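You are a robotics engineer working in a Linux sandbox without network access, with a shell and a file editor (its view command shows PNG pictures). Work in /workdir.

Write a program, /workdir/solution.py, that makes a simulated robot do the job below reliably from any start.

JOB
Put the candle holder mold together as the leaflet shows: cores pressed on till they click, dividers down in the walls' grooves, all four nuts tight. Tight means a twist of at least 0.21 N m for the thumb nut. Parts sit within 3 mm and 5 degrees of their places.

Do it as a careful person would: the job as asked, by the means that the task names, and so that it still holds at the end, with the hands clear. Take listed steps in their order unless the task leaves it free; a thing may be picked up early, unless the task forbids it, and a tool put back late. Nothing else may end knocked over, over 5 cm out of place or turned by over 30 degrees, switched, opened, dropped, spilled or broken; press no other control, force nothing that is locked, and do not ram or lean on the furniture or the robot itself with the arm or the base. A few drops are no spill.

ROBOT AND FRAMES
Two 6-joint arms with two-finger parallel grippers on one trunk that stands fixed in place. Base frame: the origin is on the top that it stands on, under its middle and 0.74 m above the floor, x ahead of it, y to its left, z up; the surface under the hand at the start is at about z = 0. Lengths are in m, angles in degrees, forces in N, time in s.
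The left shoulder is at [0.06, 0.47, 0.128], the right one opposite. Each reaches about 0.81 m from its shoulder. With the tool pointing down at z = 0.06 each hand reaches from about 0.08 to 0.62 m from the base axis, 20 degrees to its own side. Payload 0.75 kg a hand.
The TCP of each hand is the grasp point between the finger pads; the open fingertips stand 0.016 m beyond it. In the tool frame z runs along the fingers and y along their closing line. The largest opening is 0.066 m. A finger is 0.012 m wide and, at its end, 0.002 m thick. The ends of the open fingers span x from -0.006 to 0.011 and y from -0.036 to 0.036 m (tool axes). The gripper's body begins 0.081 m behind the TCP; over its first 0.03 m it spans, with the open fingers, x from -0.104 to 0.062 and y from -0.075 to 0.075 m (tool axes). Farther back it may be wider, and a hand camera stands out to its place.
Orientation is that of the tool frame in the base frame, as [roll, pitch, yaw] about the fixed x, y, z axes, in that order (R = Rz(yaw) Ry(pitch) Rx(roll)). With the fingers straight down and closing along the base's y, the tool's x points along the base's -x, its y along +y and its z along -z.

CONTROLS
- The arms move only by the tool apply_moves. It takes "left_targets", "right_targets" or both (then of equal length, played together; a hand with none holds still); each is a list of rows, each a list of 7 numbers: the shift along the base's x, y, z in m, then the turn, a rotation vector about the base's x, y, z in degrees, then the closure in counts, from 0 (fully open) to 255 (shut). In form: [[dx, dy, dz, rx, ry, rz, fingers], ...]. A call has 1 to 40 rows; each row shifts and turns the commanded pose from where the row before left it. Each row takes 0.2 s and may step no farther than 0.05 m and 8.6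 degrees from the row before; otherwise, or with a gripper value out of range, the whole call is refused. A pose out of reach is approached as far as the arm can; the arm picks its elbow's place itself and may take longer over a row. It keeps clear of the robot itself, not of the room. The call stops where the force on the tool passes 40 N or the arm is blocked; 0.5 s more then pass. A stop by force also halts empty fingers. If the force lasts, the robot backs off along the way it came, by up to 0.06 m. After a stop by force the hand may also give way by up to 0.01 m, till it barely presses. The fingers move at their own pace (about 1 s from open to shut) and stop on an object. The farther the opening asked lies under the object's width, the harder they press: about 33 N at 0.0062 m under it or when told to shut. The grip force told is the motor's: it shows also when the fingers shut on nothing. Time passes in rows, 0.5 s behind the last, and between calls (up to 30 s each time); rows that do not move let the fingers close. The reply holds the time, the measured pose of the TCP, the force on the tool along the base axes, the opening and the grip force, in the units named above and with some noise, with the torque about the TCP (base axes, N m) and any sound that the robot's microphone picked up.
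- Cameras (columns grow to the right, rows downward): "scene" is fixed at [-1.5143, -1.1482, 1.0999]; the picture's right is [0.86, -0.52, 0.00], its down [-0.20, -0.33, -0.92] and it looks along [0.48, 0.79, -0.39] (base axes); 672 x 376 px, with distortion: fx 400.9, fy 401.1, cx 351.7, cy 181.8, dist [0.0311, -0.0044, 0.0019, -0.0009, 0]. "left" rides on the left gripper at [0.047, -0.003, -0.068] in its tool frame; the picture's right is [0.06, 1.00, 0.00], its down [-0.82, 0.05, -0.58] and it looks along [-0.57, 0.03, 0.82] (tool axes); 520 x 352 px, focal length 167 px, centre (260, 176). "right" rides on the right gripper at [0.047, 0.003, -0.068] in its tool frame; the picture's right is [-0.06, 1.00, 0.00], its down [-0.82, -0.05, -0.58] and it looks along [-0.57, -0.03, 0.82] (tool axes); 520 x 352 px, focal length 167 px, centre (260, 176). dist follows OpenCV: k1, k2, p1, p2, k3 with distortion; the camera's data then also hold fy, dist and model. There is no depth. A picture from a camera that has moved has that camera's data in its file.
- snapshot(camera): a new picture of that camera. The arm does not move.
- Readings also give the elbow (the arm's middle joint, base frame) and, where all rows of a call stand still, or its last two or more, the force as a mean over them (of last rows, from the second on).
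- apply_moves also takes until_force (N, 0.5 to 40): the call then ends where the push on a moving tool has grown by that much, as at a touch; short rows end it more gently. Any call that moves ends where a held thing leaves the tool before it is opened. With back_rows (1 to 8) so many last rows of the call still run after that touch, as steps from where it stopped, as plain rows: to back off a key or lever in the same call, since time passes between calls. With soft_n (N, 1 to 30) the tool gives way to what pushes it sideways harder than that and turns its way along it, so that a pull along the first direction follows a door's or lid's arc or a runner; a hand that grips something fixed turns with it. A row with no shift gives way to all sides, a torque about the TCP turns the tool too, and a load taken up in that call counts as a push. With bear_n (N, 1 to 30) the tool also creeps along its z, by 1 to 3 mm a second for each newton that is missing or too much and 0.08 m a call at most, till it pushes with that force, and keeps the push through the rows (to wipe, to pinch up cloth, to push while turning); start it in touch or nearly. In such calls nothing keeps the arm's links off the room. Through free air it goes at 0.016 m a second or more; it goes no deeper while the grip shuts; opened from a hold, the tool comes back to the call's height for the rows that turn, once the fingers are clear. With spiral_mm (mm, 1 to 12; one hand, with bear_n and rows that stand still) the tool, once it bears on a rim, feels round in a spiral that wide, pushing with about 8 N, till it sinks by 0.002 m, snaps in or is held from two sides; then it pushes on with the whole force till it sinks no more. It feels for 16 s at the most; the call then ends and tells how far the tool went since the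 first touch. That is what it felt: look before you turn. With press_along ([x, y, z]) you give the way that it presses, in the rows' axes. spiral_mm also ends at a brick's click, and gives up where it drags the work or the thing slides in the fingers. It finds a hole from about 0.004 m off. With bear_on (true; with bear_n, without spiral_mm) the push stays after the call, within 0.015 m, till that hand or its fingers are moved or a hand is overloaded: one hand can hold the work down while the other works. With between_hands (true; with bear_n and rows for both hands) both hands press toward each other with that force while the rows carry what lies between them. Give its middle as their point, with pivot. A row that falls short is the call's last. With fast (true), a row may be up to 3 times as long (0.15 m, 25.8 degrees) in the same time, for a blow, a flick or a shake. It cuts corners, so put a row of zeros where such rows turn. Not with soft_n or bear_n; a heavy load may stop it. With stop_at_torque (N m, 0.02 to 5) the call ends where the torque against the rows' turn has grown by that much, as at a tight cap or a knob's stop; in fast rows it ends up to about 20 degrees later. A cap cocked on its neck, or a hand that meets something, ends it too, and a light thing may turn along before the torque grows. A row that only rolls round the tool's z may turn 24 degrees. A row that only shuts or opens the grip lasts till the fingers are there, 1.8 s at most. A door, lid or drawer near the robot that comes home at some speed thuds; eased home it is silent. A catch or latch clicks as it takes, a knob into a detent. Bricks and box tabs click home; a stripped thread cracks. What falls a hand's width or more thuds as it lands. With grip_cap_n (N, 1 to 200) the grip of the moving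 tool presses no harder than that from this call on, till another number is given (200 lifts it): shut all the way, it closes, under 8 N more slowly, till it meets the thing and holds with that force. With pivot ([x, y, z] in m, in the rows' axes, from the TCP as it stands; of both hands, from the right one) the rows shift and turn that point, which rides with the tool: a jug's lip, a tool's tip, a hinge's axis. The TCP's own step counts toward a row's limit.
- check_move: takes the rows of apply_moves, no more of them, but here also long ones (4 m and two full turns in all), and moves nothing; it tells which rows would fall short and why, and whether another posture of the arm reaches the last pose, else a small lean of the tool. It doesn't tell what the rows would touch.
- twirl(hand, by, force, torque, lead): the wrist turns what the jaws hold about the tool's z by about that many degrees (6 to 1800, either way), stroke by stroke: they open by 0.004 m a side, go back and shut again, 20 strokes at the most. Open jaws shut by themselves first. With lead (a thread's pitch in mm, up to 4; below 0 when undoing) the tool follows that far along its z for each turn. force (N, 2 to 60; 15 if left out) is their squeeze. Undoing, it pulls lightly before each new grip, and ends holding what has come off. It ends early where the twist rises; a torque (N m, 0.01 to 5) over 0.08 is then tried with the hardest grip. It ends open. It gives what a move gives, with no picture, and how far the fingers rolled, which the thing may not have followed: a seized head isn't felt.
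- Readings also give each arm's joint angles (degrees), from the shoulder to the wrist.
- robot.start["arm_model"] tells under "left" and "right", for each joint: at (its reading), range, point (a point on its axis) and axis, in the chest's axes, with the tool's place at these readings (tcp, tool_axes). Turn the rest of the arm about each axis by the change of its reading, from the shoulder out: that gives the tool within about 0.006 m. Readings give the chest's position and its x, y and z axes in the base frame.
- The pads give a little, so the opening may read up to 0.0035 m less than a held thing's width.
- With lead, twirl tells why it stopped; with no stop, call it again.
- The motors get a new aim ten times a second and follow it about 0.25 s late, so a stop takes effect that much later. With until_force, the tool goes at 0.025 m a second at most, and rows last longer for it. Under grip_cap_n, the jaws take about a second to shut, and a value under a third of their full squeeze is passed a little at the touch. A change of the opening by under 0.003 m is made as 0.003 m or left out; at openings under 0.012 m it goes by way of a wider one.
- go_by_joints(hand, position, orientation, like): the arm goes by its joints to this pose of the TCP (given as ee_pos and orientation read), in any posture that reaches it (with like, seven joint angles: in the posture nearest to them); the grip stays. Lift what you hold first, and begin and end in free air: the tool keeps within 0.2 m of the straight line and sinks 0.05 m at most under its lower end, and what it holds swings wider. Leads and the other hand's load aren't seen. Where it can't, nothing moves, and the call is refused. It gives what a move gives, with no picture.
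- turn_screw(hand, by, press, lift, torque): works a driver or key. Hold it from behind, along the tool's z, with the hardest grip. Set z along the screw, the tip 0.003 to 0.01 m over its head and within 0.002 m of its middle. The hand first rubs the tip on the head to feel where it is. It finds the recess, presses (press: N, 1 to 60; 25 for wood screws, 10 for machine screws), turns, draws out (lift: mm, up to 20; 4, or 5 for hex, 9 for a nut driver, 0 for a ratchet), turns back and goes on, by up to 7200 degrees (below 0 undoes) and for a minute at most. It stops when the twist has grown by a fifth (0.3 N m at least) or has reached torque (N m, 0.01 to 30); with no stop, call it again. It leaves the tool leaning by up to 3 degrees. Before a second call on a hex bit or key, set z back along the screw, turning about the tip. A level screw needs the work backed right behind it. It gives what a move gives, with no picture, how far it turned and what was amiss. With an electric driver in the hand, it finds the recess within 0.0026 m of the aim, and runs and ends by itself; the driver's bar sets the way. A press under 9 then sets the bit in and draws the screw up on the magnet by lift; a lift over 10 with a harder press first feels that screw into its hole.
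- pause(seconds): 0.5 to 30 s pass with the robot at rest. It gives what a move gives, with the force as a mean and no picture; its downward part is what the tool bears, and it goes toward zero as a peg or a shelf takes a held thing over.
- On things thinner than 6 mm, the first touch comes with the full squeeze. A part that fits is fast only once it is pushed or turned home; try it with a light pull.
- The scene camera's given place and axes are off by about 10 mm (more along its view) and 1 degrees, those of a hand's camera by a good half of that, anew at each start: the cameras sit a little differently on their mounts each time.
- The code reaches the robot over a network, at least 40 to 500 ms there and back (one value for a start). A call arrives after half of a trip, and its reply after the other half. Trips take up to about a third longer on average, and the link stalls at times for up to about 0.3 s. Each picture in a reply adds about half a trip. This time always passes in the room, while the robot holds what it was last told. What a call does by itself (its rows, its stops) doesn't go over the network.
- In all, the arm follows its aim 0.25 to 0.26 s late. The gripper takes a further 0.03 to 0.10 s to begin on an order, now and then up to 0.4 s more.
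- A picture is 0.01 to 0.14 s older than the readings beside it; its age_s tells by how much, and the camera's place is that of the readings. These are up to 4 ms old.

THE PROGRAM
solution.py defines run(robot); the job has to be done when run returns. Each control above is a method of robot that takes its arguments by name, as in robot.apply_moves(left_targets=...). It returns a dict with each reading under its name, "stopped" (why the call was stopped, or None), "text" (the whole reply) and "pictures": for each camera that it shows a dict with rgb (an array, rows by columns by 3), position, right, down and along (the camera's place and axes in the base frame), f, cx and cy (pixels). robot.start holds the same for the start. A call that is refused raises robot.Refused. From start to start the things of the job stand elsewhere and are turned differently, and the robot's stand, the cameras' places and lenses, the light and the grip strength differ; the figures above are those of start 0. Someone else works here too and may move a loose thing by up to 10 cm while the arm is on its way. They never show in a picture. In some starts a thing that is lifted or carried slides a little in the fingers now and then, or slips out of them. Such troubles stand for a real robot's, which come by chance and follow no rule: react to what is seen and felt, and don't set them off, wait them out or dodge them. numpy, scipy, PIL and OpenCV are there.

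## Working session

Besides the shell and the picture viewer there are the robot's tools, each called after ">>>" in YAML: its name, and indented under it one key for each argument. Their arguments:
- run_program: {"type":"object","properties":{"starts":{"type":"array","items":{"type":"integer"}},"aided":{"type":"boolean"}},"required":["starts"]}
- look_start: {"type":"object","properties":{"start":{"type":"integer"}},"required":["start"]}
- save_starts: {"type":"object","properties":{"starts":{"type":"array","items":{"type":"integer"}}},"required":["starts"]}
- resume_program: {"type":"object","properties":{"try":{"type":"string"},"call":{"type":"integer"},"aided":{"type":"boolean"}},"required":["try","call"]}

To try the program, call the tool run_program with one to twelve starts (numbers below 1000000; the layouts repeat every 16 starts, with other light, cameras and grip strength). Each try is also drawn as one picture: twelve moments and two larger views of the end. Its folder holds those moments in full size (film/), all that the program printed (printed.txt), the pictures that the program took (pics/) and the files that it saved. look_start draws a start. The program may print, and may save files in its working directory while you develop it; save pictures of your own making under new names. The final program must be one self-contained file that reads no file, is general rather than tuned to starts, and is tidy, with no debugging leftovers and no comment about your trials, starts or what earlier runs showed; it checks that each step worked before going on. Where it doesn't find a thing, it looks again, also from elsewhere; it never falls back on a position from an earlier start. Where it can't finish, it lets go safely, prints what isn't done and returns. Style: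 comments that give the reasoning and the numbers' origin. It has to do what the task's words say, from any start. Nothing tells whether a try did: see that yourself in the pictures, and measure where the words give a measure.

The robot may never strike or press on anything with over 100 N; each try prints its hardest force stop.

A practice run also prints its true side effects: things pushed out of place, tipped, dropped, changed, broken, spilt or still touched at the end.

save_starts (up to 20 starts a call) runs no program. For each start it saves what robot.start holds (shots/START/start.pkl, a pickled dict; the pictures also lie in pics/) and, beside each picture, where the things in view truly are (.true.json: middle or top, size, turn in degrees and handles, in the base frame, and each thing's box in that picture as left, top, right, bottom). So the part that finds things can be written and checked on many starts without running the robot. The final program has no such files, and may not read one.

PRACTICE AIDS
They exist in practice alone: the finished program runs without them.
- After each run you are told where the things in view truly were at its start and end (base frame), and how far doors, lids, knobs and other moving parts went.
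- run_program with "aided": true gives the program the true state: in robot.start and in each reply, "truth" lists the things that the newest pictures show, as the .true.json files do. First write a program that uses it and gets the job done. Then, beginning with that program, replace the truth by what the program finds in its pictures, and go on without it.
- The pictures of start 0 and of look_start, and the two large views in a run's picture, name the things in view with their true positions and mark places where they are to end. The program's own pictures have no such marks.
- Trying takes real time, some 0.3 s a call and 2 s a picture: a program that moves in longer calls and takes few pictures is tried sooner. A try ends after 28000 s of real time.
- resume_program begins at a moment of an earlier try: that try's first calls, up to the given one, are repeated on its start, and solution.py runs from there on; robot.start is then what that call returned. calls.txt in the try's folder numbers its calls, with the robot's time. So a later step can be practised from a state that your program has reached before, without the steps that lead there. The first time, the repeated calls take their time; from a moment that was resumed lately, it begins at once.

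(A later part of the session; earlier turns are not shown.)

```bash
cd /workdir; cat src/f_plan.py src/g_bench.py
```

```text
# ------------------------------------------------------------------------ planning

# The hand behind the fingers, in the tool frame: rail, camera, motor box and wrist.
HAND_BODY = np.concatenate([lattice((-0.03, 0.03), (-0.08, 0.08), (-0.115, -0.07)),
                            lattice((0.03, 0.065), (-0.015, 0.015), (-0.095, -0.065)),
                            lattice((-0.12, -0.04), (-0.033, 0.033), (-0.15, -0.095)),
                            lattice((-0.04, 0.04), (-0.04, 0.04), (-0.22, -0.16))])
# The table, then the robot itself: the mast's foot, joint and column, and the arms' bases.
FIXTURES = [(upright(0.3, 0, -0.058), np.array([1, 1, 0.05]), False),
            (upright(0, 0, 0.02), np.array([0.056, 0.056, 0.025]), True),
            (upright(0, 0, 0.08), np.array([0.044, 0.044, 0.035]), True),
            (frame(turn([0, -12 * DEG, 0]), (-0.04, 0, 0.3)), np.array([0.022, 0.022, 0.2]), True),
            (upright(0.06, 0.47, 0.09), np.array([0.065, 0.065, 0.09]), True),
            (upright(0.06, -0.47, 0.09), np.array([0.065, 0.065, 0.09]), True)]
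TRAVEL_HEIGHT = STUD_TOP + 0.022   # of the lowest point of the hand and its load

PAD = np.array([0.002, 0, 0.011])   # where the finger pads press, in the tool frame
# The pads' height on each part: the fingertips then clear the table, the rack and the cores.
PAD_HEIGHT = {"core": 0.009, "nut": 0.008, "wall": 0.027, "divider": 0.028}
# At a lying divider the tips touch its floor.
LYING_PAD_HEIGHT = {"core": 0.025, "nut": 0.017, "wall": 0.010, "divider": 0.0045}
# The room between a part and each finger while the hand comes to it, and while it leaves.
COMING, LEAVING = 0.009, 0.005
LEANS = np.array([0, -10, 10, -18, 18, -25, 25, -32, 32]) * DEG
# Two hands on one wall or divider lean away from each other, each this far from its middle.
SHARED_LEANS, SHARED_SHIFT = LEANS[5:7], 0.013
# A part is shoved with two fingertips this far apart, which come down this far behind it.
SHOVE_OPENING, SHOVE_RUN = 0.014, 0.02


def hand_points(opening, touching=False):
    """Points all over the hand; without the last 5 mm of the fingers if those may be `touching`."""
    heights = (0.005 * touching, 0.008, 0.016, 0.028, 0.042, 0.06)
    fingers = [(x, s * y, TIP_Z - h) for h in heights for s in (-1, 1)
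               for x in np.linspace(-0.004 - 0.33 * h, 0.010 + 0.2 * h, 3)
               for y in (opening / 2, opening / 2 + 0.003 + 0.43 * h)]
    return np.r_[fingers, HAND_BODY]


def aloft(pose, points):
    """The pose raised until these points of it pass over everything on the table."""
    return raised(pose, max(0.0, TRAVEL_HEIGHT - carry(pose, points)[:, 2].min()))


def grip_pose(part, flip, lean, along):
    """The tool in a part's frame.  It can lean only about the line on which the fingers close."""
    height = (LYING_PAD_HEIGHT if part.lying else PAD_HEIGHT)[part.kind] + 0.003 * abs(math.sin(lean))
    pad = PAD * [part.kind != "nut" or part.lying, 1, 1]   # a nut lies on the wrist's axis
    return tool_pose((along, 0, height), flip, lean) @ upright(*-pad)


def all_grips(arms, part):
    """The ways to hold a part: arm, flip, lean and shift along it.  A fallen one may need the shift."""
    flips = (0.0, math.pi) if part.lying or part.kind == "wall" else (0.0,)
    shifts = {"wall": 1, "divider": 2}.get(part.kind, 0) * (part.lying or part.floor is None)
    return list(itertools.product(arms, flips, LEANS, np.arange(-shifts, shifts + 1) * SHARED_SHIFT))


def shared_grips(arms, part):
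    """The grips that leave room on a part for the other hand."""
    leans = LEANS[:1] if part.kind in ROUND else SHARED_LEANS
    return [(arm, flip, lean, -SHARED_SHIFT * np.sign(lean * math.cos(flip)))
            for arm, flip, lean in itertools.product(arms, (0.0, math.pi), leans)]


class Obstacles:
    def __init__(self, solids):
        self.into = np.array([inverse(pose)[:3] for pose, _, _ in solids])
        self.half = np.array([half for _, half, _ in solids])[:, :, None]
        self.round = np.array([round_ for _, _, round_ in solids])

    def gaps(self, points):
        """The distance from each solid to the nearest of the points."""
        local = np.abs(self.into[:, :, :3] @ points.T + self.into[:, :, 3:])
        local[self.round, 0] = np.hypot(local[self.round, 0], local[self.round, 1])
        local[self.round, 1] = 0
        return np.sqrt(np.sum(np.maximum(local - self.half, 0) ** 2, axis=1).min(axis=1))

    def crowding(self, points, margin=0.014):
        """0 where all is farther off than the margin, and 1 for each solid that is touched."""
        return np.sum(np.maximum(1 - self.gaps(points) / margin, 0) ** 2)


def stance_cost(arm, tool, hand, load, obstacles):
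    """How awkward a tool pose is: stretched, folded, twisted or hemmed in.  Infinite if impossible."""
    high = aloft(tool, load)
    if not (arm.reaches(high) and arm.reaches(tool)):
        return math.inf
    points = carry(tool, hand)
    if obstacles.gaps(points).min() < 0.002:
        return math.inf
    reach, roll = np.linalg.norm(arm.wrist(high)), abs(arm.joints_for(tool)[5])
    return ((max(reach - 0.55, 0) / 0.05) ** 2 + (max(0.24 - reach, 0) / 0.08) ** 2
            + 0.2 * (roll / JOINT_HIGH[5]) ** 2 + 4 * obstacles.crowding(points))


def stances(grips, part, pose, room, obstacles, whim=0.0):
    """For each grip, the least cost of holding the part at this pose, and the spin for it.

    A `whim` adds that much chance to the costs, so that what has failed is tried another way."""
    table, hand = {}, hand_points(part.size[1] + 2 * room, touching=part.lying)
    for arm, flip, lean, along in grips:
        grip = grip_pose(part, flip, lean, along)
        load = carry(inverse(grip), part.points())
        cost, spin = min((stance_cost(arm, pose @ upright(0, 0, 0, spin) @ grip, hand, load, obstacles)
                          + whim * random.random(), spin) for spin in part.spins())
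        # Leaning forward lowers the camera, which then judges places less well.
        cost += (lean / (20 * DEG)) ** 2 * (0.6 if lean > 0 else 0.3) + (along / 0.02) ** 2
        if cost < math.inf:
            table[arm, flip, lean, along] = cost, spin
    return table


def least_cost(table):
    return min((cost for cost, _ in table.values()), default=math.inf)


class Transfer:
    """The cheapest way for one hand to take a part from one table of stances to another."""

    def __init__(self, part, source, target, place):
        self.part, self.source, self.target, self.cost = part, source, target, math.inf
        for key in source:
            if key in target and source[key][0] + target[key][0] < self.cost:
                self.cost, self.arm = source[key][0] + target[key][0], key[0]
                self.grip, self.spin = grip_pose(part, *key[1:]), source[key][1]
                self.place = place @ upright(0, 0, 0, target[key][1])


def free_spots(part, obstacles):
    """Poses on the bare table between the arms where the part could stand for a while."""
    yaws = np.arange(8 if part.lying else {"wall": 8, "divider": 4}.get(part.kind, 1)) * 45 * DEG
    spots = [upright(x, y, 0, yaw) for x in np.arange(0.12, 0.45, 0.035)
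             for y in np.arange(-0.315, 0.32, 0.035) for yaw in yaws]
    points = part.points()
    # Farther out lie the finished mosaic pieces and the tools, which are not mapped.
    return [spot for spot in spots if np.abs(carry(spot, points)[:, 1]).max() < 0.36
            and obstacles.gaps(carry(spot, points))[1:].min() > 0.018]


def plan_shove(arms, part, obstacles):
    """The best straight push that takes a part out into the open: the arm, and its first and last pose."""
    # The fingertips and the part may graze what it lies on, and what its rim grazes will guide it.
    hand, points = hand_points(SHOVE_OPENING) - 0.003 * UP, carry(part.pose, part.points())
    middle, now, pushes = part.middle(), obstacles.crowding(points, 0.03), []
    inside = middle + 0.7 * (points - middle) + 0.003 * UP
    for angle, aside, flip, lean, arm in itertools.product(
            np.arange(0, 360, 6) * DEG, (0, -0.3, 0.3), np.arange(4) * 90 * DEG, (0, -18 * DEG, 18 * DEG), arms):
        heading = yaw_of(part.pose) + angle
        way = np.array([math.cos(heading), math.sin(heading), 0])
        tips = carry(part.pose, part.size * [0, aside, 0.5]) - 0.0015 * UP
        tips += way * (np.min((points - tips) @ way) - SHOVE_RUN)
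        start = tool_pose(tips, heading + flip, lean) @ upright(0, 0, -TIP_Z)
        # With both tips square to the middle of one of its sides, a part does not turn away.
        strain = (stance_cost(arm, start, hand, hand, obstacles)
                  + 2 * abs(math.sin(2 * angle)) + 2 * abs(math.sin(flip)) + 3 * abs(aside) + abs(lean))
        for length in np.arange(0.005, 0.24, 0.005):
            end = upright(*way * (length + SHOVE_RUN - TIP_X[1])) @ start
            if (strain == math.inf or obstacles.gaps(inside + way * length).min() == 0
                    or stance_cost(arm, end, hand, hand, obstacles) == math.inf):
                break
            crowding = obstacles.crowding(points + way * length, 0.03)
            if crowding < now - 0.2:
                pushes.append((strain + 10 * (crowding + length), arm, start, end))
    return min(pushes, key=lambda push: push[0])[1:] if pushes else None


def route(arm, goal, points, obstacles):
    """Way points to a goal: up, across and down; by way of the open middle if turning needs room."""
    def erect(pose):   # tilted by more than any grip leans, the wrist could not turn all the way round
        return pose if tilt_of(pose) < 38 * DEG else tool_pose(pose[:3, 3], yaw_and_lean(pose[:3, :3])[0])
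    start, end = aloft(erect(arm.tool), points), aloft(erect(goal), points)
    ways = [[start, end]]
    for x, y in ((0.27, 0.12), (0.27, 0.22), (0.27, 0.33), (0.2, 0.25)):
        hubs = [frame(pose[:3, :3], (x, -y * arm.sense, pose[2, 3])) for pose in (start, end)]
        if all(arm.reaches(hub, 0) for hub in hubs):
            ways.append([start, *hubs, end])

    def cost(way):
        track = arm.track(way, 0.03)[len(arm.track(way[:1], 0.03)):]
        tools = [arm.forward(joints + arm.offsets)[0] for joints in track]
        return sum(0.002 + 0.05 * (not arm.reaches(tool, 0)) + obstacles.crowding(carry(tool, points), 0.02)
                   for tool in tools)
    return min(ways, key=cost) + [goal]


# ----------------------------------------------------------- keeping track of things

class Bench:
    """The arms, and what is known of the things on the table."""

    def __init__(self, robot):
        self.arms = [Arm(robot, side) for side in ("left", "right")]
        self.plate, self.loose, self.leaflet, self.rack = None, [], [], []
        self.lost = []     # parts that are missing, each where it was last seen
        self.busy = None   # the arm that is out of its parking place
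        self.rounds = 0    # how often the table has been surveyed

    @property
    def parts(self):
        return [self.plate, *self.plate.riders, *self.loose]

    def fitted(self, *kinds):
        return [rider for rider in self.plate.riders if rider.kind in kinds]

    def missing(self, kind):
        return COUNT[kind] - sum(part.kind == kind for part in self.parts)

    def on_mold(self, part):
        points = carry(inverse(self.plate.pose) @ part.pose, part.points())
        return np.any(np.all(np.abs(points[:, :2]) < self.plate.size[:2] / 2 - 0.01, axis=1))

    def obstacles(self, *but, clutter=False):
        solids = FIXTURES + self.leaflet + self.rack + solids_of(self.parts, *but)
        if clutter:
            # Clear cups, hard to see and 0.11 m high, may stand beyond the farthest part.
            edge = max([0.525] + [part.pose[0, 3] + 0.06 for part in self.loose])
            solids.append((upright(edge + 0.2, 0, 0.05), np.array([0.2, 0.7, 0.06]), False))
        return Obstacles(solids)

    def travel(self, arm, goal, load=None):
        """Take the hand to a pose over the top of everything, once the other hand has made way."""
        if self.busy is not arm:
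            self.park()
        self.busy, points = arm, hand_points(FULL_OPENING)
        if load:
            points = np.r_[points, carry(inverse(arm.tool) @ load.pose, load.points())]
        arm.move(*route(arm, goal, points, self.obstacles(load)), step=0.016 if load else 0.03)

    def park(self):
        if self.busy:
            self.travel(self.busy, park_pose(self.busy))
        self.busy = None

    def survey(self):
        self.rounds += 1
        return [view for arm in self.arms for view in survey(arm, self.rounds - 1)]

    def calibrate(self):
        """Find the cameras on the hands, the joints' offsets, and everything on the table."""
        for arm in self.arms:
            arm.move(park_pose(arm))
        views = self.survey()
        for arm in self.arms:
            own = [view for view in views if view.arm is arm]
            balance_colours(arm, own)
            find_mount(arm, own)
        plate = rough_plate(views)
        for arm in self.arms:
            views += calibration_views(arm, plate)
            on_mount = step_between(arm.nominal_mount, arm.mount)
            arm.relate_camera()
            arm.mount = nudge(arm.nominal_mount, on_mount)
        for view in views:
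            view.update()
        calibrate_on_plate(self.arms, views, plate)
        self.plate = plate
        # The parts that a first search finds sharpen the calibration for the second.
        for _ in range(2):
            self.find_loose(views)
            refine_calibration(self.arms, views, self.parts, (3, 2))
        self.leaflet = find_leaflet(views)
        # The rack is a block 0.018 m high with a slot every 0.036 m.
        self.rack = [(part.pose @ upright(0, 0, 0.003), np.array([0.031, 0.018, 0.009]), False)
                     for part in self.loose if part.floor == RACK_FLOOR]
        log_truth(self)  # DEV

    def find_loose(self, views):
        """List the parts that stand upright on the table or in the rack."""
        self.loose = []
        for kind in ("wall", "core", "nut", "divider"):
            floors = (RACK_FLOOR, 0.0) if kind == "divider" else (0.0,)
            for part in [part for floor in floors for part in detect(kind, views, self.parts, floor)]:
                part.floor = min(floors, key=lambda floor: abs(floor - part.pose[2, 3]))
                if (self.missing(kind) and abs(part.pose[2, 3] - part.floor) < 0.004
                        and not self.knows(part)):
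                    part.put(part.level_pose())
                    self.loose.append(part)
        log('loose', [(p.kind, (p.pose[:3, 3] * 1e3).round().tolist()) for p in self.loose])  # DEV

    def knows(self, part):
        return any(other.kind == part.kind and np.linalg.norm(other.middle() - part.middle()) < 0.02
                   for other in self.parts)

    def find_mold(self, views):
        """Try the plate where it was, where its colour is, and under any wall at a fitted one's height."""
        def likely(kind, height):
            evidence = from_above(colour_evidence(views, kind), height, 2)
            return [pose for _, pose in best_matches(evidence, SIZE[kind], False, COUNT[kind], 0.1)]
        before, fits = self.plate.level_pose(), []
        under_walls = [wall @ upright(0, s * STUD_Y) for wall in likely("wall", WALL_TOP) for s in (-1, 1)]
        for guess in [before] + likely("plate", PLATE_TOP) + under_walls:
            if guess[:3, 0] @ before[:3, 0] < 0:
                guess = guess @ upright(0, 0, 0, math.pi)
            self.plate.put(guess)
            fits.append(Fit(self.plate, views, guess, spread(0.01, 0.001, 0.1 * DEG, 3 * DEG), (8, 4, 2),
                            self.plate.riders, [self.plate] + self.fitted("core", "wall")))
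        best = max(fits, key=lambda fit: fit.matched * fit.share)
        found = best.good(100, 0.5)
        self.plate.put(best.pose if found else before)
        log('find_mold', [(f.matched, f.expected) for f in fits], best.pose[:2, 3] * 1e3)  # DEV
        if not found:
            raise Trouble("the mold is not in sight")

    def look_around(self, place):
        """Near pictures of a place from all sides that the nearer arm can get to."""
        arm = min(self.arms, key=lambda arm: np.linalg.norm(place - arm.shoulder))
        views, hand, obstacles = [], hand_points(FULL_OPENING), self.obstacles()
        for posture in POSTURES:
            pose = viewpoint(arm, place, *posture)
            if stance_cost(arm, pose, hand, hand, obstacles) < 3:
                self.travel(arm, pose)
                views.append(arm.look())
        return views

    def take_stock(self):
        """Look over the whole table anew, and closely wherever a part that is missing was last."""
        self.park()
        views, before = self.survey(), self.loose + self.lost
        self.find_mold(views)
        self.find_loose(views)
        self.lost = [part for part in before if self.missing(part.kind) and not self.knows(part)]
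        for kind in SEATS:   # a part that has never been seen is sought from the mold outward
            if self.missing(kind) > sum(part.kind == kind for part in self.lost):
                self.lost.append(Part(kind, self.plate.pose))
        for part in list(self.lost):
            if self.missing(part.kind):
                views += self.look_around(part.middle())
                found = detect_fallen(part, views, self.parts)
                log('fallen', part.kind, found and (found.lying, found.middle() * 1e3, round(tilt_of(found.pose) / DEG), round(yaw_of(found.pose) / DEG)))  # DEV
                if found:
                    self.loose.append(found)
                    self.lost.remove(part)
        log_truth(self)  # DEV

    def shove(self, part):
        """Push a part that lies hemmed in out into the open; tells whether there was a way."""
        push = plan_shove(self.arms, part, self.obstacles(part, clutter=True))
        log('plan shove', part.kind, push and (push[0].side, push[1][:3, 3] * 1e3, push[2][:3, 3] * 1e3))  # DEV
        if push:
            arm, start, end = push
            self.travel(arm, raised(start, 0.045))
            arm.set_opening(SHOVE_OPENING)
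            for goal in (start, end):
                arm.move(goal, step=0.005, touching=True, until_force=12)
            state(arm, 'shoved', end)  # DEV
            keep(self, arm.look(), 'shoved')  # DEV
            part.put(upright(*end[:3, 3] - start[:3, 3]) @ part.pose)
        return push is not None

    def locate(self, view, part, shift=0.004, members=None, share=0.6):
        """Correct a part's place by a near view, in which it is known to about `shift`."""
        if part is self.plate and not members:
            members = [part] + self.fitted("core", "wall")
        if part.floor is None:
            guess, covariance = part.pose, spread(shift, shift / 2, 2 * DEG, 2 * DEG)
        else:
            guess, covariance = part.level_pose(), spread(shift, 0.0005, 0.05 * DEG, shift / 0.2)
        fit = Fit(part, [view], guess, covariance + camera_doubt(view, guess, 0.0005, 0.15 * DEG),
                  (10, 5, 3, 2) if shift > 0.002 else (4, 3, 2), self.parts, members)
        log_fit('locate', part, guess, fit)  # DEV
        if fit.good(share=share):
            part.put(fit.pose)
        return fit
```

```bash
cd /workdir; cat src/a_geometry.py src/b_parts.py
```

```text
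"""Assemble the candle holder mold: three cores, two walls, four dividers, four nuts.

The arms read their own pose several degrees wrong, so the program first calibrates
joint offsets and hand cameras against the plate and the parts.  Every grasp and every
fit is then aimed by fitting the parts' edges in a fresh picture, and is checked by
sight and by feel before the next one begins.  Lengths are in m, angles in radians.
"""
import contextlib
import copy
import itertools
import math
import random

import cv2
import numpy as np

DEG = math.pi / 180
UP = np.array([0.0, 0.0, 1.0])
TOOL_DOWN = np.diag([-1.0, 1.0, -1.0])


class Trouble(Exception):
    """A step went wrong; the caller looks again and tries anew."""


# --------------------------------------------------------------------------- poses

def turn(vector):
    return cv2.Rodrigues(np.asarray(vector, float))[0]


def turn_vector(rotation):
    return cv2.Rodrigues(np.ascontiguousarray(rotation))[0].ravel()


def frame(rotation=np.eye(3), position=(0, 0, 0)):
    pose = np.eye(4)
    pose[:3, :3], pose[:3, 3] = rotation, position
    return pose


def upright(x, y, z=0.0, yaw=0.0):
    return frame(turn(yaw * UP), (x, y, z))


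def raised(pose, height):
    return upright(0, 0, height) @ pose


def inverse(pose):
    return frame(pose[:3, :3].T, -pose[:3, :3].T @ pose[:3, 3])


def carry(pose, points):
    return np.asarray(points) @ pose[:3, :3].T + pose[:3, 3]


def nudge(pose, step):
    """The pose shifted by step[:3] and turned by step[3:], both in its own axes."""
    return pose @ frame(turn(step[3:]), step[:3])


def step_between(start, end):
    change = inverse(start) @ end
    return np.r_[change[:3, 3], turn_vector(change[:3, :3])]


def adjoint(pose):
    """Maps a small step in the pose's own axes to the same motion in its parent's."""
    rotation, matrix = pose[:3, :3], np.zeros((6, 6))
    matrix[:3, :3] = matrix[3:, 3:] = rotation
    matrix[:3, 3:] = np.cross(pose[:3, 3], rotation.T).T
    return matrix


def spread(shift, lift, tilt, yaw):
    """Covariance of a pose from its standard deviations."""
    return np.diag(np.square([shift, shift, lift, tilt, tilt, yaw]))


def yaw_of(pose):
    return math.atan2(pose[1, 0], pose[0, 0])


def tilt_of(pose):
    return math.acos(min(1.0, abs(pose[2, 2])))


def wrap(angle):
    return (angle + math.pi) % (2 * math.pi) - math.pi


def gap(a, b):
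    """Level distance between two poses."""
    return math.hypot(*(a[:2, 3] - b[:2, 3]))


def lattice(*spans):
    """Points at most 0.03 apart that fill a box."""
    axes = [np.linspace(low, high, math.ceil((high - low) / 0.03) + 1) for low, high in spans]
    return np.stack(np.meshgrid(*axes), -1).reshape(-1, 3)


# ---------------------------------------------------------------------- kinematics

# Link lengths and joint ranges as robot.start["arm_model"] gives them.
UPPER_ARM = np.array([0.0596, 0.0, 0.3])
FOREARM, HAND = 0.3, 0.1997
JOINT_LOW = np.array([-175, -104, 2, -175, -105, -175]) * DEG
JOINT_HIGH = np.array([175, 70, 178, 175, 126, 175]) * DEG


class Chain:
    """Kinematics of one arm; the two differ only in the sense of their z joints."""

    def __init__(self, side):
        self.sense = 1 if side == "right" else -1
        self.shoulder = np.array([0.06, -0.47 * self.sense, 0.128])

    def forward(self, joints):
        """The tool's pose, and each joint's motion as a small step about the base."""
        roll, pitch = self.sense * UP, np.array([0.0, 1.0, 0.0])
        links = ((roll, 0 * UP), (pitch, UPPER_ARM), (pitch, FOREARM * UP),
                 (roll, 0 * UP), (pitch, 0 * UP), (roll, HAND * UP))
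        point, rotation, points, axes = self.shoulder, np.eye(3), [], []
        for (axis, link), angle in zip(links, joints):
            points.append(point)
            axes.append(rotation @ axis)
            rotation = rotation @ turn(axis * angle)
            point = point + rotation @ link
        return frame(rotation, point), np.c_[np.cross(points, axes), axes].T

    def wrist(self, pose):
        return pose[:3, 3] - HAND * pose[:3, 2] - self.shoulder

    def joints_for(self, pose):
        """Elbow-up joint angles for a tool pose (the stretched arm if it is too far)."""
        wrist = self.wrist(pose)
        azimuth, out = math.atan2(wrist[1], wrist[0]), math.hypot(wrist[0], wrist[1])
        upper, crook = math.hypot(*UPPER_ARM), math.atan2(UPPER_ARM[0], UPPER_ARM[2])
        cosine = (wrist @ wrist - upper ** 2 - FOREARM ** 2) / (2 * upper * FOREARM)
        bend = math.acos(max(-1.0, min(1.0, cosine)))
        lift = math.atan2(out, wrist[2]) - math.atan2(FOREARM * math.sin(bend),
                                                      upper + FOREARM * math.cos(bend))
        rest = (turn(azimuth * UP) @ turn([0, lift + bend, 0])).T @ pose[:3, :3]
        return np.array([self.sense * azimuth, lift - crook, bend + crook,
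                         self.sense * math.atan2(rest[1, 2], rest[0, 2]),
                         math.acos(max(-1.0, min(1.0, rest[2, 2]))),
                         self.sense * math.atan2(rest[2, 1], -rest[2, 0])])


# --------------------------------------------------------------------------- parts

# Sizes measured from hand camera pictures.  A part's frame lies in the middle of its
# underside with x along its length; a wall's grooves face its +y.
SIZE = {"plate": (0.290, 0.124, 0.0155), "core": (0.040, 0.040, 0.018),
        "wall": (0.280, 0.022, 0.040), "divider": (0.071, 0.006, 0.040),
        "nut": (0.028, 0.028, 0.014)}
COUNT = {"plate": 1, "core": 3, "wall": 2, "divider": 4, "nut": 4}
ROUND = ("core", "nut")
PLATE_TOP = 0.0165   # its rim, which SIZE gives, is chamfered
PIN_X, PIN_RADIUS, PIN_TOP = (-0.069, 0.0, 0.069), 0.0028, 0.0248
STUD_X, STUD_Y, STUD_RADIUS, STUD_TOP = 0.124, 0.0425, 0.004, 0.075
GROOVE_X, GROOVE_WIDTH, GROOVE_DEPTH = (-0.1035, -0.0345, 0.0345, 0.1035), 0.0075, 0.005
WALL_HOLE, NUT_HOLE = 0.0044, 0.004   # radii
CORE_CHAMFER = 0.002
RACK_FLOOR = 0.006
WALL_TOP = PLATE_TOP + SIZE["wall"][2]
# The parts' places on the plate, in the leaflet's order.  The walls' grooves face inward.
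SEATS = {"core": [upright(x, 0, PLATE_TOP) for x in PIN_X],
         "wall": [upright(0, -STUD_Y, PLATE_TOP), upright(0, STUD_Y, PLATE_TOP, math.pi)],
         "divider": [upright(x, 0, PLATE_TOP, math.pi / 2) for x in GROOVE_X],
         "nut": [upright(i * STUD_X, j * STUD_Y, WALL_TOP) for i in (-1, 1) for j in (-1, 1)]}

# Colour weights whose sum falls from a part to whatever lies around it, scaled so that
# a fall of 1 per pixel is the faintest that still counts as an edge.  A fourth number of 1
# marks a crease between two faces, of which the hand's shadow can make either the darker.
# A 2 also asks for a bluish inner side: that tells a divider's foot from the groove behind it.
CONTRAST = {"plate": np.array([-1, -1, -1, 0]) / 30, "pin": np.array([1, 1, 1, 0]) / 24,
            "finger": np.array([-1, -1, -1, 0]) / 18, "core": np.array([1, -2, 1, 0]) / 16,
            "nut": np.array([1, 0, -1, 0]) / 10, "wall": np.array([0, 0.3, 0.7, 0]) / 8,
            "divider": np.array([-1, 0, 1, 0]) / 12, "nut foot": np.array([0.3, 0, -1, 0]) / 8,
            "nut hole": np.array([1, 0.5, -1, 0]) / 12, "crease": np.array([1, 1, 1, 18]) / 18,
            "blue crease": np.array([-1, 0, 1, 9]) / 9, "foot": np.array([1, 1, 1, 36]) / 18}


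def line(start, end, outward, count, contrast):
    """Samples of a straight edge: rows of point, tangent, outward way, colour weights."""
    start, along = np.array(start, float), np.subtract(end, start)
    points = start + (np.arange(count)[:, None] + 0.5) / count * along
    rest = np.r_[along / np.linalg.norm(along), outward, CONTRAST[contrast]]
    return np.c_[points, np.tile(rest, (count, 1))]


def ring(centre, radius, count, contrast, hole=False):
    angles = np.arange(count) * 2 * math.pi / count
    radial = np.c_[np.cos(angles), np.sin(angles), np.zeros(count)]
    return np.c_[centre + radius * radial, np.cross(UP, radial), -radial if hole else radial,
                 np.tile(CONTRAST[contrast], (count, 1))]


def moved(pose, edges):
    ways = [edges[:, i:i + 3] @ pose[:3, :3].T for i in (3, 6)]
    return np.column_stack([carry(pose, edges[:, :3]), *ways, edges[:, 9:]])


def facing(edges, eye):
    """Which edges border a side face that is turned toward the eye."""
    return np.sum((eye - edges[:, :3]) * edges[:, 6:9], axis=1) > 0


def box_rim(size, z, counts, contrast):
    x, y = size[0] / 2, size[1] / 2
    return np.concatenate(
        [line((-x, s * y, z), (x, s * y, z), (0, s, 0), counts[0], contrast) for s in (-1, 1)]
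        + [line((s * x, -y, z), (s * x, y, z), (s, 0, 0), counts[1], contrast) for s in (-1, 1)])


def outline(top, foot, eye):
    """A prism's outline: the top rim on the far side, the foot rim on the near side."""
    return np.r_[top[~facing(top, eye)], foot[facing(foot, eye)]]


def plate_edges(eye):
    rims = [box_rim(SIZE["plate"], z, (48, 20), "plate") for z in (SIZE["plate"][2], 0)]
    pins = [ring((x, 0, PIN_TOP), PIN_RADIUS, 8, "pin") for x in PIN_X]
    return np.concatenate([outline(*rims, eye)] + pins)


def core_edges(eye):
    radius, height = SIZE["core"][0] / 2, SIZE["core"][2]
    top = ring((0, 0, height), radius - CORE_CHAMFER, 48, "core")
    shoulder = ring((0, 0, height - CORE_CHAMFER), radius, 48, "core")
    near = facing(shoulder, eye)
    chamfer_seen = np.sum((eye - top[:, :3]) * (top[:, 6:9] + UP), axis=1) > 0
    shoulder[near, 9:] = CONTRAST["crease"]
    foot = ring((0, 0, 0), radius, 24, "core")
    return np.r_[top[~chamfer_seen], shoulder[chamfer_seen], foot[facing(foot, eye)]]


def nut_edges(eye):
    radius, height = SIZE["nut"][0] / 2, SIZE["nut"][2]
    top, foot = ring((0, 0, height), radius, 32, "nut"), ring((0, 0, 0), radius, 16, "nut foot")
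    top[facing(top, eye), 9:] = CONTRAST["crease"]
    hole = ring((0, 0, height), NUT_HOLE, 16, "nut hole", hole=True)
    return np.r_[top, foot[facing(foot, eye)], hole]


def wall_edges(_eye):
    """The top face only: it is the brightest thing around, and shows holes and grooves."""
    side, height, half = SIZE["wall"][1] / 2, SIZE["wall"][2], GROOVE_WIDTH / 2
    rim = box_rim(SIZE["wall"], height, (56, 5), "wall")
    cut = (rim[:, 1] > side - 1e-6) & (np.abs(rim[:, :1] - GROOVE_X).min(axis=1) < half + 0.001)
    edges = [rim[~cut]]
    edges += [ring((s * STUD_X, 0, height), WALL_HOLE, 12, "wall", hole=True) for s in (-1, 1)]
    floor = side - GROOVE_DEPTH
    for x in GROOVE_X:
        edges.append(line((x - half / 2, floor, height), (x + half / 2, floor, height),
                          (0, 1, 0), 2, "wall"))
        edges += [line((x + s * half, floor + 0.001, height), (x + s * half, side - 0.0005, height),
                       (-s, 0, 0), 3, "wall") for s in (-1, 1)]
    return np.concatenate(edges)


def divider_edges(eye, foot=False):
    """The outline, by default without the lower half, which the rack or the walls hide.

    An end face is seen at a glancing angle, and looks grey rather than blue."""
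    x, y, height = SIZE["divider"][0] / 2, SIZE["divider"][1] / 2, SIZE["divider"][2]
    rim = box_rim(SIZE["divider"], height, (20, 8), "divider")
    rim[facing(rim, eye), 9:] = CONTRAST["blue crease"]
    edges = [rim]
    for sx in (-1, 1):
        end_seen = sx * eye[0] > x
        for sy in (-1, 1):
            if end_seen != (sy * eye[1] > y):
                edges.append(line((sx * x, sy * y, height), (sx * x, sy * y, 0 if foot else height / 2),
                                  *(((0, sy, 0), 4, "crease") if end_seen else ((sx, 0, 0), 6, "divider"))))
        if foot and sx * eye[0] > x + 0.004:
            edges.append(line((sx * x, 0.0006 - y, 0), (sx * x, y - 0.0006, 0), (sx, 0, 0), 6, "foot"))
    return np.concatenate(edges)


def wheel_edges(kind, eye):
    """The outline of a round part on its side: arcs of both rims, and the tangents between them."""
    radius, half = SIZE[kind][0] / 2, np.array([0, SIZE[kind][2] / 2, 0])
    toward = math.atan2(eye[2] - radius, eye[0])
    aside = math.acos(radius / max(math.hypot(eye[2] - radius, eye[0]), radius))
    edges = []
    for s in (-1, 1):
        rim = ring((0, 0, 0), radius, 32, kind)
        rim = moved(frame(turn([90 * DEG, 0, 0]), radius * UP + s * half), rim)
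        rim = rim[facing(rim, eye) != (s * eye[1] > half[1])]
        rim[:, 7] = s
        outward = np.array([math.cos(toward + s * aside), 0, math.sin(toward + s * aside)])
        point = radius * (UP + outward)
        edges += [rim, line(point - half, point + half, outward, 6, kind)]
    return np.concatenate(edges)


EDGES = {"plate": plate_edges, "core": core_edges, "nut": nut_edges, "wall": wall_edges,
         "divider": divider_edges}


class Part:
    """A part on the table.  The plate has the fitted parts as riders, each with its seat.

    After a fall it may be `lying` on its side; its frame then has y toward its former top.
    A round one may also be `flipped`, that is upside down."""

    def __init__(self, kind, pose, lying=False):
        self.kind, self.pose, self.lying, self.flipped = kind, pose, lying, False
        self.size = np.array(SIZE[kind])[[0, 2, 1] if lying else [0, 1, 2]]
        self.round = kind in ROUND and not lying   # as seen from above
        self.floor = pose[2, 3]   # the height of what it stands on; None if it lies as it fell
        self.seat, self.riders, self.tight = np.eye(4), [], False

    @property
    def upturned(self):
        return self.lying or self.flipped

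    def put(self, pose):
        self.pose = pose
        for rider in self.riders:
            rider.pose = pose @ rider.seat

    def spins(self):
        """The turns about the vertical after which it is the same as before."""
        count = 18 if self.round else 2 if self.kind == "divider" and not self.lying else 1
        return np.arange(count) * 2 * math.pi / count

    def level_pose(self):
        return upright(*self.pose[:2, 3], self.floor, yaw_of(self.pose))

    def edges(self, eye):
        if self.lying and self.kind in ROUND:
            return wheel_edges(self.kind, eye)
        if self.lying and self.kind == "wall":
            return box_rim(self.size, self.size[2], (56, 9), "wall")
        if self.lying:
            return outline(*(box_rim(self.size, z, (20, 12), "divider") for z in (self.size[2], 0)), eye)
        if self.kind == "divider" and self.pose[2, 3] > 2 * PLATE_TOP:
            return divider_edges(eye, foot=True)
        return EDGES[self.kind](eye)

    def middle(self):
        return carry(self.pose, self.size * UP / 2)

    def points(self):
        x, y, z = self.size
        return lattice((-x / 2, x / 2), (-y / 2, y / 2), (0, z))

    def solids(self):
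        """What the part fills: the pose of the middle, the half sizes, and whether it is round."""
        solids = [(self.pose @ upright(0, 0, self.size[2] / 2), self.size / 2, self.round)]
        if self.kind == "plate":
            half = np.array([STUD_RADIUS, STUD_RADIUS, STUD_TOP / 2])
            solids += [(self.pose @ upright(i * STUD_X, j * STUD_Y, STUD_TOP / 2), half, True)
                       for i in (-1, 1) for j in (-1, 1)]
        return solids


def solids_of(parts, *but):
    return [solid for part in parts if part not in but for solid in part.solids()]


# The fingers in the tool frame, measured from the hand cameras' own pictures.
FULL_OPENING, TIP_Z, TIP_X = 0.066, 0.016, (-0.00114, 0.00843)


def finger_edges(opening):
    edges = []
    for s in (-1, 1):
        inner, outer = np.array([TIP_X[0], s * opening / 2, TIP_Z]), np.array(
            [TIP_X[1], s * (opening / 2 + 0.00235), TIP_Z])
        up_inner, up_outer = np.array([-0.366, s * 0.103, -1]), np.array([0.204, s * 0.429, -1])
        edges += [line(inner + 0.003 * up_inner, inner + 0.05 * up_inner, (0, -s, 0), 24, "finger"),
                  line(outer + 0.003 * up_outer, outer + 0.028 * up_outer, (0, s, 0), 14, "finger"),
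                  line(inner + [0.002, 0, 0], inner + [0.007, 0, 0], (0, -s, 0), 5, "finger")]
    return np.concatenate(edges)


def finger_outline(opening, s):
    """A polygon that covers one finger as the hand's camera sees it."""
    corners = np.array([(-0.0232, 0.006, -0.044), (-0.0012, 0, 0.016), (0.0084, 0, 0.016),
                        (0.0084, 0.0024, 0.016), (0.0175, 0.0196, -0.024), (0.0175, 0.2, -0.024),
                        (-0.02, 0.2, -0.07), (-0.03, 0.008, -0.07)])
    return (corners + [0, opening / 2, 0]) * [1, s, 1]
```

```bash
cd /workdir; cat src/d_arm.py src/e_survey.py; cat lib/slip.py
```

```text
# ------------------------------------------------------------------------- the arms

# Each joint is a spring with friction, as step tests of the joints show: it stays put while
# it lies within HOLD of where the spring wants it, and trails by DRAG while it moves.
HOLD = np.array([0.35, 0.80, 0.60, 0.30, 0.35, 0.40]) * DEG
DRAG = np.array([0.22, 0.55, 0.37, 0.08, 0.08, 0.15]) * DEG
STIFFNESS = np.array([200.0, 200.0, 200.0, 40.0, 40.0, 40.0])   # N m / rad
# The longest distance from shoulder to wrist is 0.606 m; sag and friction need the rest.
WRIST_REACH = 0.594


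def yaw_and_lean(rotation):
    """Split a tool's orientation into a turn about z and then a lean from straight down."""
    axis = np.cross(-UP, rotation[:, 2])
    sine = np.linalg.norm(axis)
    lean = axis / (sine + 1e-12) * math.atan2(sine, -rotation[2, 2])
    yaw = yaw_of(turn(-lean) @ rotation @ TOOL_DOWN)
    return yaw, turn(-yaw * UP) @ lean


def tool_pose(position, yaw, pitch=0.0):
    """The tool with its camera looking toward `yaw`, the fingers pitched that way by `pitch`."""
    return frame(turn(yaw * UP) @ turn([0, -pitch, 0]) @ TOOL_DOWN, position)


def pose_in(reply, side):
    roll, pitch, yaw = np.radians(reply[side + "_orientation"])
    return frame(turn(yaw * UP) @ turn([0, pitch, 0]) @ turn([roll, 0, 0]), reply[side + "_ee_pos"])


class Arm(Chain):
    """One arm with its camera.  Poses outside this class are true ones, not readings."""

    def __init__(self, robot, side):
        super().__init__(side)
        self.robot, self.side = robot, side
        self.offsets, self.closure, self.snaps = np.zeros(6), 0, 0
        self.balance, self.dazzled, self.mask_margin, self.pairs = np.ones(3), False, 16, []
        self.note(robot.start)
        self.drag = DRAG
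        self.rest = self.joints   # the readings at which the joints' springs would be slack
        self.nominal_mount = self.mount = np.eye(4)
        self.shift = np.zeros(3)
        self.pairs.append((self.reading, View(self, robot.start["pictures"][side], 0).reported))
        self.relate_camera()
        self.mount = self.nominal_mount

    def note(self, reply):
        self.reply, self.reading = reply, pose_in(reply, self.side)
        self.joints = self.joints_for(self.reading)
        self.opening = reply[self.side + "_gripper_width"]
        self.force = np.array(reply[self.side + "_force"])  # DEV
        self.snaps += "snap" in reply["text"]
        return reply

    @property
    def tool(self):
        return self.forward(self.joints + self.offsets)[0]

    def relate_camera(self):
        """The reported camera rides on the reported tool, plus a small fixed shift in the base."""
        slopes = np.concatenate([np.c_[tool[:3, :3], np.eye(3)] for tool, _ in self.pairs]
                                + [np.c_[np.zeros((3, 3)), 0.2 * np.eye(3)]])
        spans = np.concatenate([camera[:3, 3] - tool[:3, 3] for tool, camera in self.pairs] + [np.zeros(3)])
        place, self.shift = np.split(np.linalg.lstsq(slopes, spans, rcond=None)[0], 2)
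        rotation = np.mean([tool[:3, :3].T @ camera[:3, :3] for tool, camera in self.pairs], axis=0)
        self.nominal_mount = frame(turn(turn_vector(rotation)), place)

    def reading_behind(self, camera):
        return upright(*-self.shift) @ camera @ inverse(self.nominal_mount)

    def look(self):
        view = View(self, self.robot.snapshot(camera=self.side)["pictures"][self.side], self.opening)
        self.pairs.append((self.reading, view.reported))
        return view

    def reaches(self, pose, roll_margin=12 * DEG):
        joints = self.joints_for(pose) - self.offsets
        margin = np.r_[[4 * DEG] * 5, roll_margin]
        return (np.all(joints > JOINT_LOW + margin) and np.all(joints < JOINT_HIGH - margin)
                and joints[4] > 20 * DEG and np.linalg.norm(self.wrist(pose)) < WRIST_REACH)

    def path(self, goal, step):
        """Poses on a straight line to the goal; the hand turns the way that its last joint allows."""
        start = self.tool
        (yaw, lean), (end_yaw, end_lean) = yaw_and_lean(start[:3, :3]), yaw_and_lean(goal[:3, :3])
        change = self.sense * (self.joints_for(goal) - self.joints - self.offsets)
        rough = change[0] - change[5]
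        swing = rough + wrap(end_yaw - yaw - rough)
        shift = goal[:3, 3] - start[:3, 3]
        angle = abs(swing) + np.linalg.norm(end_lean - lean)
        count = math.ceil(max(np.linalg.norm(shift) / step, angle / (6 * DEG), 1))
        # Rows at both ends are shorter, which spares a held part the jolt.
        shares = np.cumsum([0.5] + [1] * (count - 1) + [0.5]) / count if count > 1 else [1.0]
        return [frame(turn((yaw + s * swing) * UP) @ turn(lean + s * (end_lean - lean)) @ TOOL_DOWN,
                      start[:3, 3] + s * shift) for s in shares]

    def aim(self, rest):
        """The commanded pose under which gravity lets the arm hang at these joint readings."""
        elbow = UPPER_ARM[0] * math.cos(rest[1]) + UPPER_ARM[2] * math.sin(rest[1])
        forearm = FOREARM * math.sin(rest[1] + rest[2])
        # Degrees of sag per m of lever, fitted to commands and readings.
        sag = np.array([0, 1.5 * forearm + 4.0 * elbow, 2.4 * forearm, 0, 0, 0]) * DEG
        return self.forward(rest - sag)[0]

    def drive(self, rests, **options):
        """Play one row for each of these rest points."""
        for first in range(0, len(rests), 40):
            batch = rests[first:first + 40]
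            aims = [self.aim(rest) for rest in [self.rest, *batch]]
            rows = [np.r_[b[:3, 3] - a[:3, 3], turn_vector(b[:3, :3] @ a[:3, :3].T) / DEG].tolist()
                    + [self.closure] for a, b in zip(aims, aims[1:])]
            try:
                self.note(self.robot.apply_moves(**{self.side + "_targets": rows}, **options))
            except self.robot.Refused as refusal:
                raise Trouble(f"a move of the {self.side} arm was refused: {refusal}") from refusal
            self.rest = batch[-1]
            if "out of reach" in self.reply["text"]:
                self.rest = self.joints
                raise Trouble(f"the {self.side} arm fell short of its aim")
            if self.reply["stopped"]:
                self.rest = self.joints
                if "stop_at_torque" not in options or "torque" not in self.reply["stopped"]:
                    raise Trouble(f"the {self.side} arm stopped: {self.reply['stopped']}")
                return

    def track(self, goals, step):
        """Joint readings along straight lines through the goals."""
        start = self.joints
        track = [start]
        for goal in goals:
            track += [self.joints_for(pose) - self.offsets for pose in self.path(goal, step)]
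            self.joints = track[-1]
        self.joints = start
        return track

    def move(self, *goals, step=0.03, touching=False, **options):
        """Go to the goals in turn, leading each joint by its drag.

        The lead is taken back at the end, so that the arm does not creep on."""
        track = self.track(goals, step)
        rests, lead = [], np.zeros(6)
        for before, joints in zip(track, track[1:]):
            lead = np.clip(lead + 4 * (joints - before), -self.drag, self.drag)
            rests.append(joints + lead)
        self.drive(rests + [rests[-1]] * 2 + [track[-1]], **options)
        if not touching:
            # Where a sliding joint came to rest tells how far off its spring and drag are reckoned.
            slid = np.abs(track[-1] - track[max(0, len(track) - 5)]) > 0.3 * DEG
            miss = slid * np.clip(self.joints - track[-1], -HOLD, HOLD)
            self.drag = np.clip(self.drag - 0.12 * miss * np.sign(lead), DRAG / 2, HOLD)
            self.rest = self.joints + np.clip(self.rest + 0.7 * miss - self.joints, -HOLD, HOLD)

    def error(self, goal):
        return goal[:3, 3] - self.tool[:3, 3]

    def press(self, force, point=(0, 0, 0)):
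        """Let the joints' springs push a point of the tool downward from where it is."""
        tool, motions = self.forward(self.joints + self.offsets)
        rise = motions[2] + np.cross(motions[3:].T, carry(tool, point))[:, 2]
        rest = self.joints - force * rise / STIFFNESS
        self.drive(list(np.linspace(self.rest, rest, 4)[1:]) + [rest] * 2)

    def set_opening(self, opening, **options):
        self.closure = int(round(255 * (1 - np.clip(opening / FULL_OPENING, 0, 1))))
        self.drive([self.rest], **options)


# -------------------------------------------------------------------------- survey

# Tool places (x, |y|, pitch) at 0.24 m height from which each arm sees its half of the table.
SURVEY = ((0.26, 0.38, 0), (0.42, 0.37, 14), (0.42, 0.17, 14), (0.29, 0.13, 0), (0.16, 0.21, -4))
SURVEY_HEIGHT = 0.24
# Hand turn against the arm's direction, height and pitch, for seeing one place from all sides.
POSTURES = ((-120, 0.21, 0), (-60, 0.15, -12), (0, 0.14, 12), (55, 0.22, 10), (120, 0.16, -6))


def park_pose(arm):
    return tool_pose((0.24, -0.42 * arm.sense, SURVEY_HEIGHT), 0)


def survey(arm, round_):
    """Pictures of the arm's half of the table; each round takes them from other angles."""
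    views, yaw = [], (0, 30, -30)[round_ % 3] * arm.sense * DEG
    arm.move(park_pose(arm))
    arm.set_opening(FULL_OPENING)
    for x, y, pitch in SURVEY:
        arm.move(tool_pose((x, -y * arm.sense, SURVEY_HEIGHT), yaw, pitch * DEG), step=0.04)
        views.append(arm.look())
    arm.move(park_pose(arm), step=0.04)
    return views


def balance_colours(arm, views):
    """Scale the channels so that the brown paper, which fills most of the table, has its standard colour."""
    table, samples = lattice((0.1, 0.5), (-0.5, 0.5), (0, 0)), []
    for view in views:
        local = carry(inverse(view.camera), table)
        pixels = view.project(local)
        column, row = pixels[view.shows(pixels) & (local[:, 2] > 0.02)].astype(int).T
        samples.append(view.raw[row, column] + 1.0)
    samples = np.concatenate(samples)
    red, green, blue = (samples * TABLE_COLOUR / np.median(samples, axis=0)).T
    paper = (red > green) & (red < 1.35 * green) & (blue > 0.6 * green) & (blue < 0.9 * green)
    level = np.median(samples[paper & (green > 70)], axis=0)
    # An overexposed channel goes by the others.  Paper that burns out wholly looks like a wall.
    arm.balance = np.where(level > CLIPPED, np.min(TABLE_COLOUR / level), TABLE_COLOUR / level)
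    arm.dazzled = np.mean(samples.min(axis=1) > CLIPPED) > 0.3


def find_mount(arm, views):
    """Place the camera on the hand by the fingers' edges, which are the same in every picture."""
    blend = copy.copy(views[0])
    blend.raw = np.percentile([view.raw for view in views], 75, axis=0)
    for reach in (28, 16, 8, 4, 2):
        adjust([arm], finger_sightings([blend], reach), [], reach)
    arm.mask_margin = 3
    for view in views:
        view.update()


def viewpoint(arm, place, roll, height, pitch):
    """The tool pose with one of the POSTURES from which the camera sees a place on the table."""
    toward = place - arm.shoulder
    pose = tool_pose((0, 0, height), math.atan2(toward[1], toward[0]) + arm.sense * roll * DEG, pitch * DEG)
    ray = pose[:3, :3] @ [-0.3, 0, 1]   # the middle of the picture's free part
    eye = carry(pose, arm.mount[:3, 3])
    pose[:2, 3] = place[:2] - (eye - ray * eye[2] / ray[2])[:2]
    return pose


def calibration_views(arm, plate):
    """Look at the plate with the hand turned all ways: that tells each joint's offset apart."""
    views = []
    for posture in POSTURES:
        pose = viewpoint(arm, plate.pose[:3, 3], *posture)
        pose[0, 3] = np.clip(pose[0, 3], 0.2, 0.36)   # clear of the mast and of the leaflet
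        while not arm.reaches(raised(pose, 0.02), 0) and abs(pose[1, 3]) < 0.3:
            pose[1, 3] -= 0.01 * arm.sense
        arm.move(pose, step=0.04)
        views.append(arm.look())
    arm.move(park_pose(arm), step=0.04)
    return views


def rough_plate(views):
    evidence = from_above(colour_evidence(views, "plate"), PLATE_TOP)
    matches = best_matches(evidence, SIZE["plate"], False, 1, 0.2)
    if not matches:
        raise Trouble("the base plate is not in sight")
    return Part("plate", matches[0][1])


def calibrate_on_plate(arms, views, plate):
    """Match the plate in each view by itself, from coarse to fine; then match all views at once."""
    for shift, angle, reaches in ((0.015, 4 * DEG, (26, 14, 7, 3)), (0.008, 2 * DEG, (14, 7, 3)),
                                  (0.003, 0.5 * DEG, (5, 3))):
        sightings = finger_sightings(views, 3)
        for view in views:
            fit = Fit(plate, [view], plate.pose, camera_doubt(view, plate.pose, shift, angle), reaches)
            if fit.good(60, 0.7):
                sightings.append((sight(view, plate, fit.pose, 2), plate))
        for reach in (24, 3):
            adjust(arms, sightings, [plate], reach)
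        for view in views:
            view.update()
    if any(sum(sighting.view.arm is arm for sighting, part in sightings if part) < 3 for arm in arms):
        raise Trouble("too few pictures show the base plate clearly to calibrate on it")


def find_leaflet(views):
    """The leaflet's easel as a solid.  Seen from above, its foot is where the white paper begins."""
    width, slope, height, depth = 0.42, 20 * DEG, 0.29, 0.08   # an A3 sheet, leaning back
    evidence = from_above(colour_evidence(views, "paper"), 0.005)
    evidence[:int((0.44 - MAP_CORNER[0]) / CELL)] = -1   # the grey plate and walls lie nearer
    strip = 0.03
    for _, foot in best_matches(evidence, (width, strip), False, 5, 0.2):
        foot = foot @ upright(0, 0, 0, -math.pi / 2)
        if foot[0, 3] < 0.63 and abs(foot[1, 3]) < 0.2 and abs(yaw_of(foot)) < 25 * DEG:
            sheet = foot @ upright(-strip / 2, 0) @ frame(turn([0, slope, 0]))
            return [(sheet @ upright(depth / 2, 0, height / 2), np.array([depth, width, height]) / 2, False)]
    return []
"""practice only: let go of parts at random rows of their carry, to test the recovery"""
import core, pickle, copy
from core import *
from drops import seed, frozen
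def job_with(chance,rows=(5,45),limit=2,wrench=False,until=None,skip=()):
    def job(R):
        rng=seed(R); J=Job(R); count={}; travel=Bench.travel
        def slipping(b,arm,goal,load=None):
            if load is None or load.lying or J.setbacks or count.get(load.kind,0)>=(limit+(load.kind=='nut')) or rng.random()>chance.get(load.kind,0): return travel(b,arm,goal,load)
            count[load.kind]=count.get(load.kind,0)+1; drive=arm.drive
            def cut(rests,**kw):
                del arm.drive
                k=int(rng.integers(rows[0],max(rows[0]+1,min(rows[1],len(rests)-2)))); drive(rests[:k]); J.hold.follow()
                log('SLIP',load.kind,k,'of',len(rests),(load.pose[:3,3]*1e3).round())
                arm.set_opening(load.size[1]+.008); arm.drive([arm.rest]*3); arm.set_opening(0); raise Trouble('slipped')
            if b.busy is not arm: return travel(b,arm,goal,load)
            arm.drive=cut
            travel(b,arm,goal,load)
        Bench.travel=slipping
        if not wrench: Wrench.tighten=lambda w: setattr(w.nut,'tight',True)
        stock=Bench.take_stock; look=Arm.look; V=[]; T={}
        def spy(a):
            v=look(a); V.append(frozen(v)); T.update({(t['name'],tuple(t['centre'])):t for t in R.truth}); return v
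        def take_stock(b):
            V.clear(); T.clear(); Arm.look=spy; n=R.n
            arms=b.arms; b.arms=[]; busy,b.busy=b.busy,None; before=copy.deepcopy(b); b.arms=arms; b.busy=busy
            try: stock(b)
            finally:
                Arm.look=look; pickle.dump((before,list(V),list(T.values())),open(f'stock{n:04d}.pkl','wb'))
                import dev
                for t in T.values():
                    k=dev.KIND.get(t['name'])
                    if k and k!='plate' and (t['tilt']>4 or not any(p.kind==k and p.floor is not None and np.linalg.norm(p.middle()-t['centre'])<.016 for p in b.parts)): log('TRUE',k,t['centre'],'tilt',t['tilt'],'yaw',t['yaw'])
        Bench.take_stock=take_stock
        if until: J.to_do=lambda:[k for k in list(SEATS)[:until] if J.free_seats(k)]
        if skip: J.to_do=lambda:[k for k in SEATS if k not in skip and J.free_seats(k)]
        J.run()
    return job

def flips(R):
    """turn a core and a nut upside down, and lay one of each on its side, for the program to find"""
    def spoil(J,kind,turns):
        b=J.bench; parts=[p for p in b.loose if p.kind==kind]; best=None
        for p in parts:
            p.flipped=True; src=stances(all_grips(b.arms,p),p,p.pose,COMING,b.obstacles(p,clutter=True)); p.flipped=False
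            t=Transfer(p,src,dict.fromkeys(shared_grips(b.arms,p),(0.,0.)),p.pose)
            if best is None or t.cost<best.cost: best=t
        if best.cost==math.inf: return
        p=best.part; p.put(p.pose@upright(0,0,0,best.spin)); h=J.hold=Hold(b,best.arm,p,best.grip)
        if not h.pick_up(COMING): return
        p.flipped=True
        for _ in range(turns): h=J.hold=h.hand_over()
        h.put_aside(); log('SLIP',kind,'turned',turns,(h.part.pose[:3,3]*1e3).round()); J.hold=None
        raise Trouble('slipped')
    todo={'core':[1,2],'nut':[1,2]}; bring=Job.bring
    def spoiled(J,kind):
        if todo.get(kind) and len(J.free_seats(kind))<=len(todo[kind]): return spoil(J,kind,todo[kind].pop())
        return bring(J,kind)
    Job.bring=spoiled
    job_with({},skip=('divider',))(R)

def overexpose(side,gain):
    """practice only: spoil one camera"""
    init=View.__init__
    def spoilt(v,arm,picture,opening):
        if arm.side==side: picture=dict(picture,rgb=np.uint8(np.clip(picture['rgb']*gain,0,255)))
        init(v,arm,picture,opening)
    View.__init__=spoilt
def number():
    import os; return int(os.getcwd().split('start')[-1])
```

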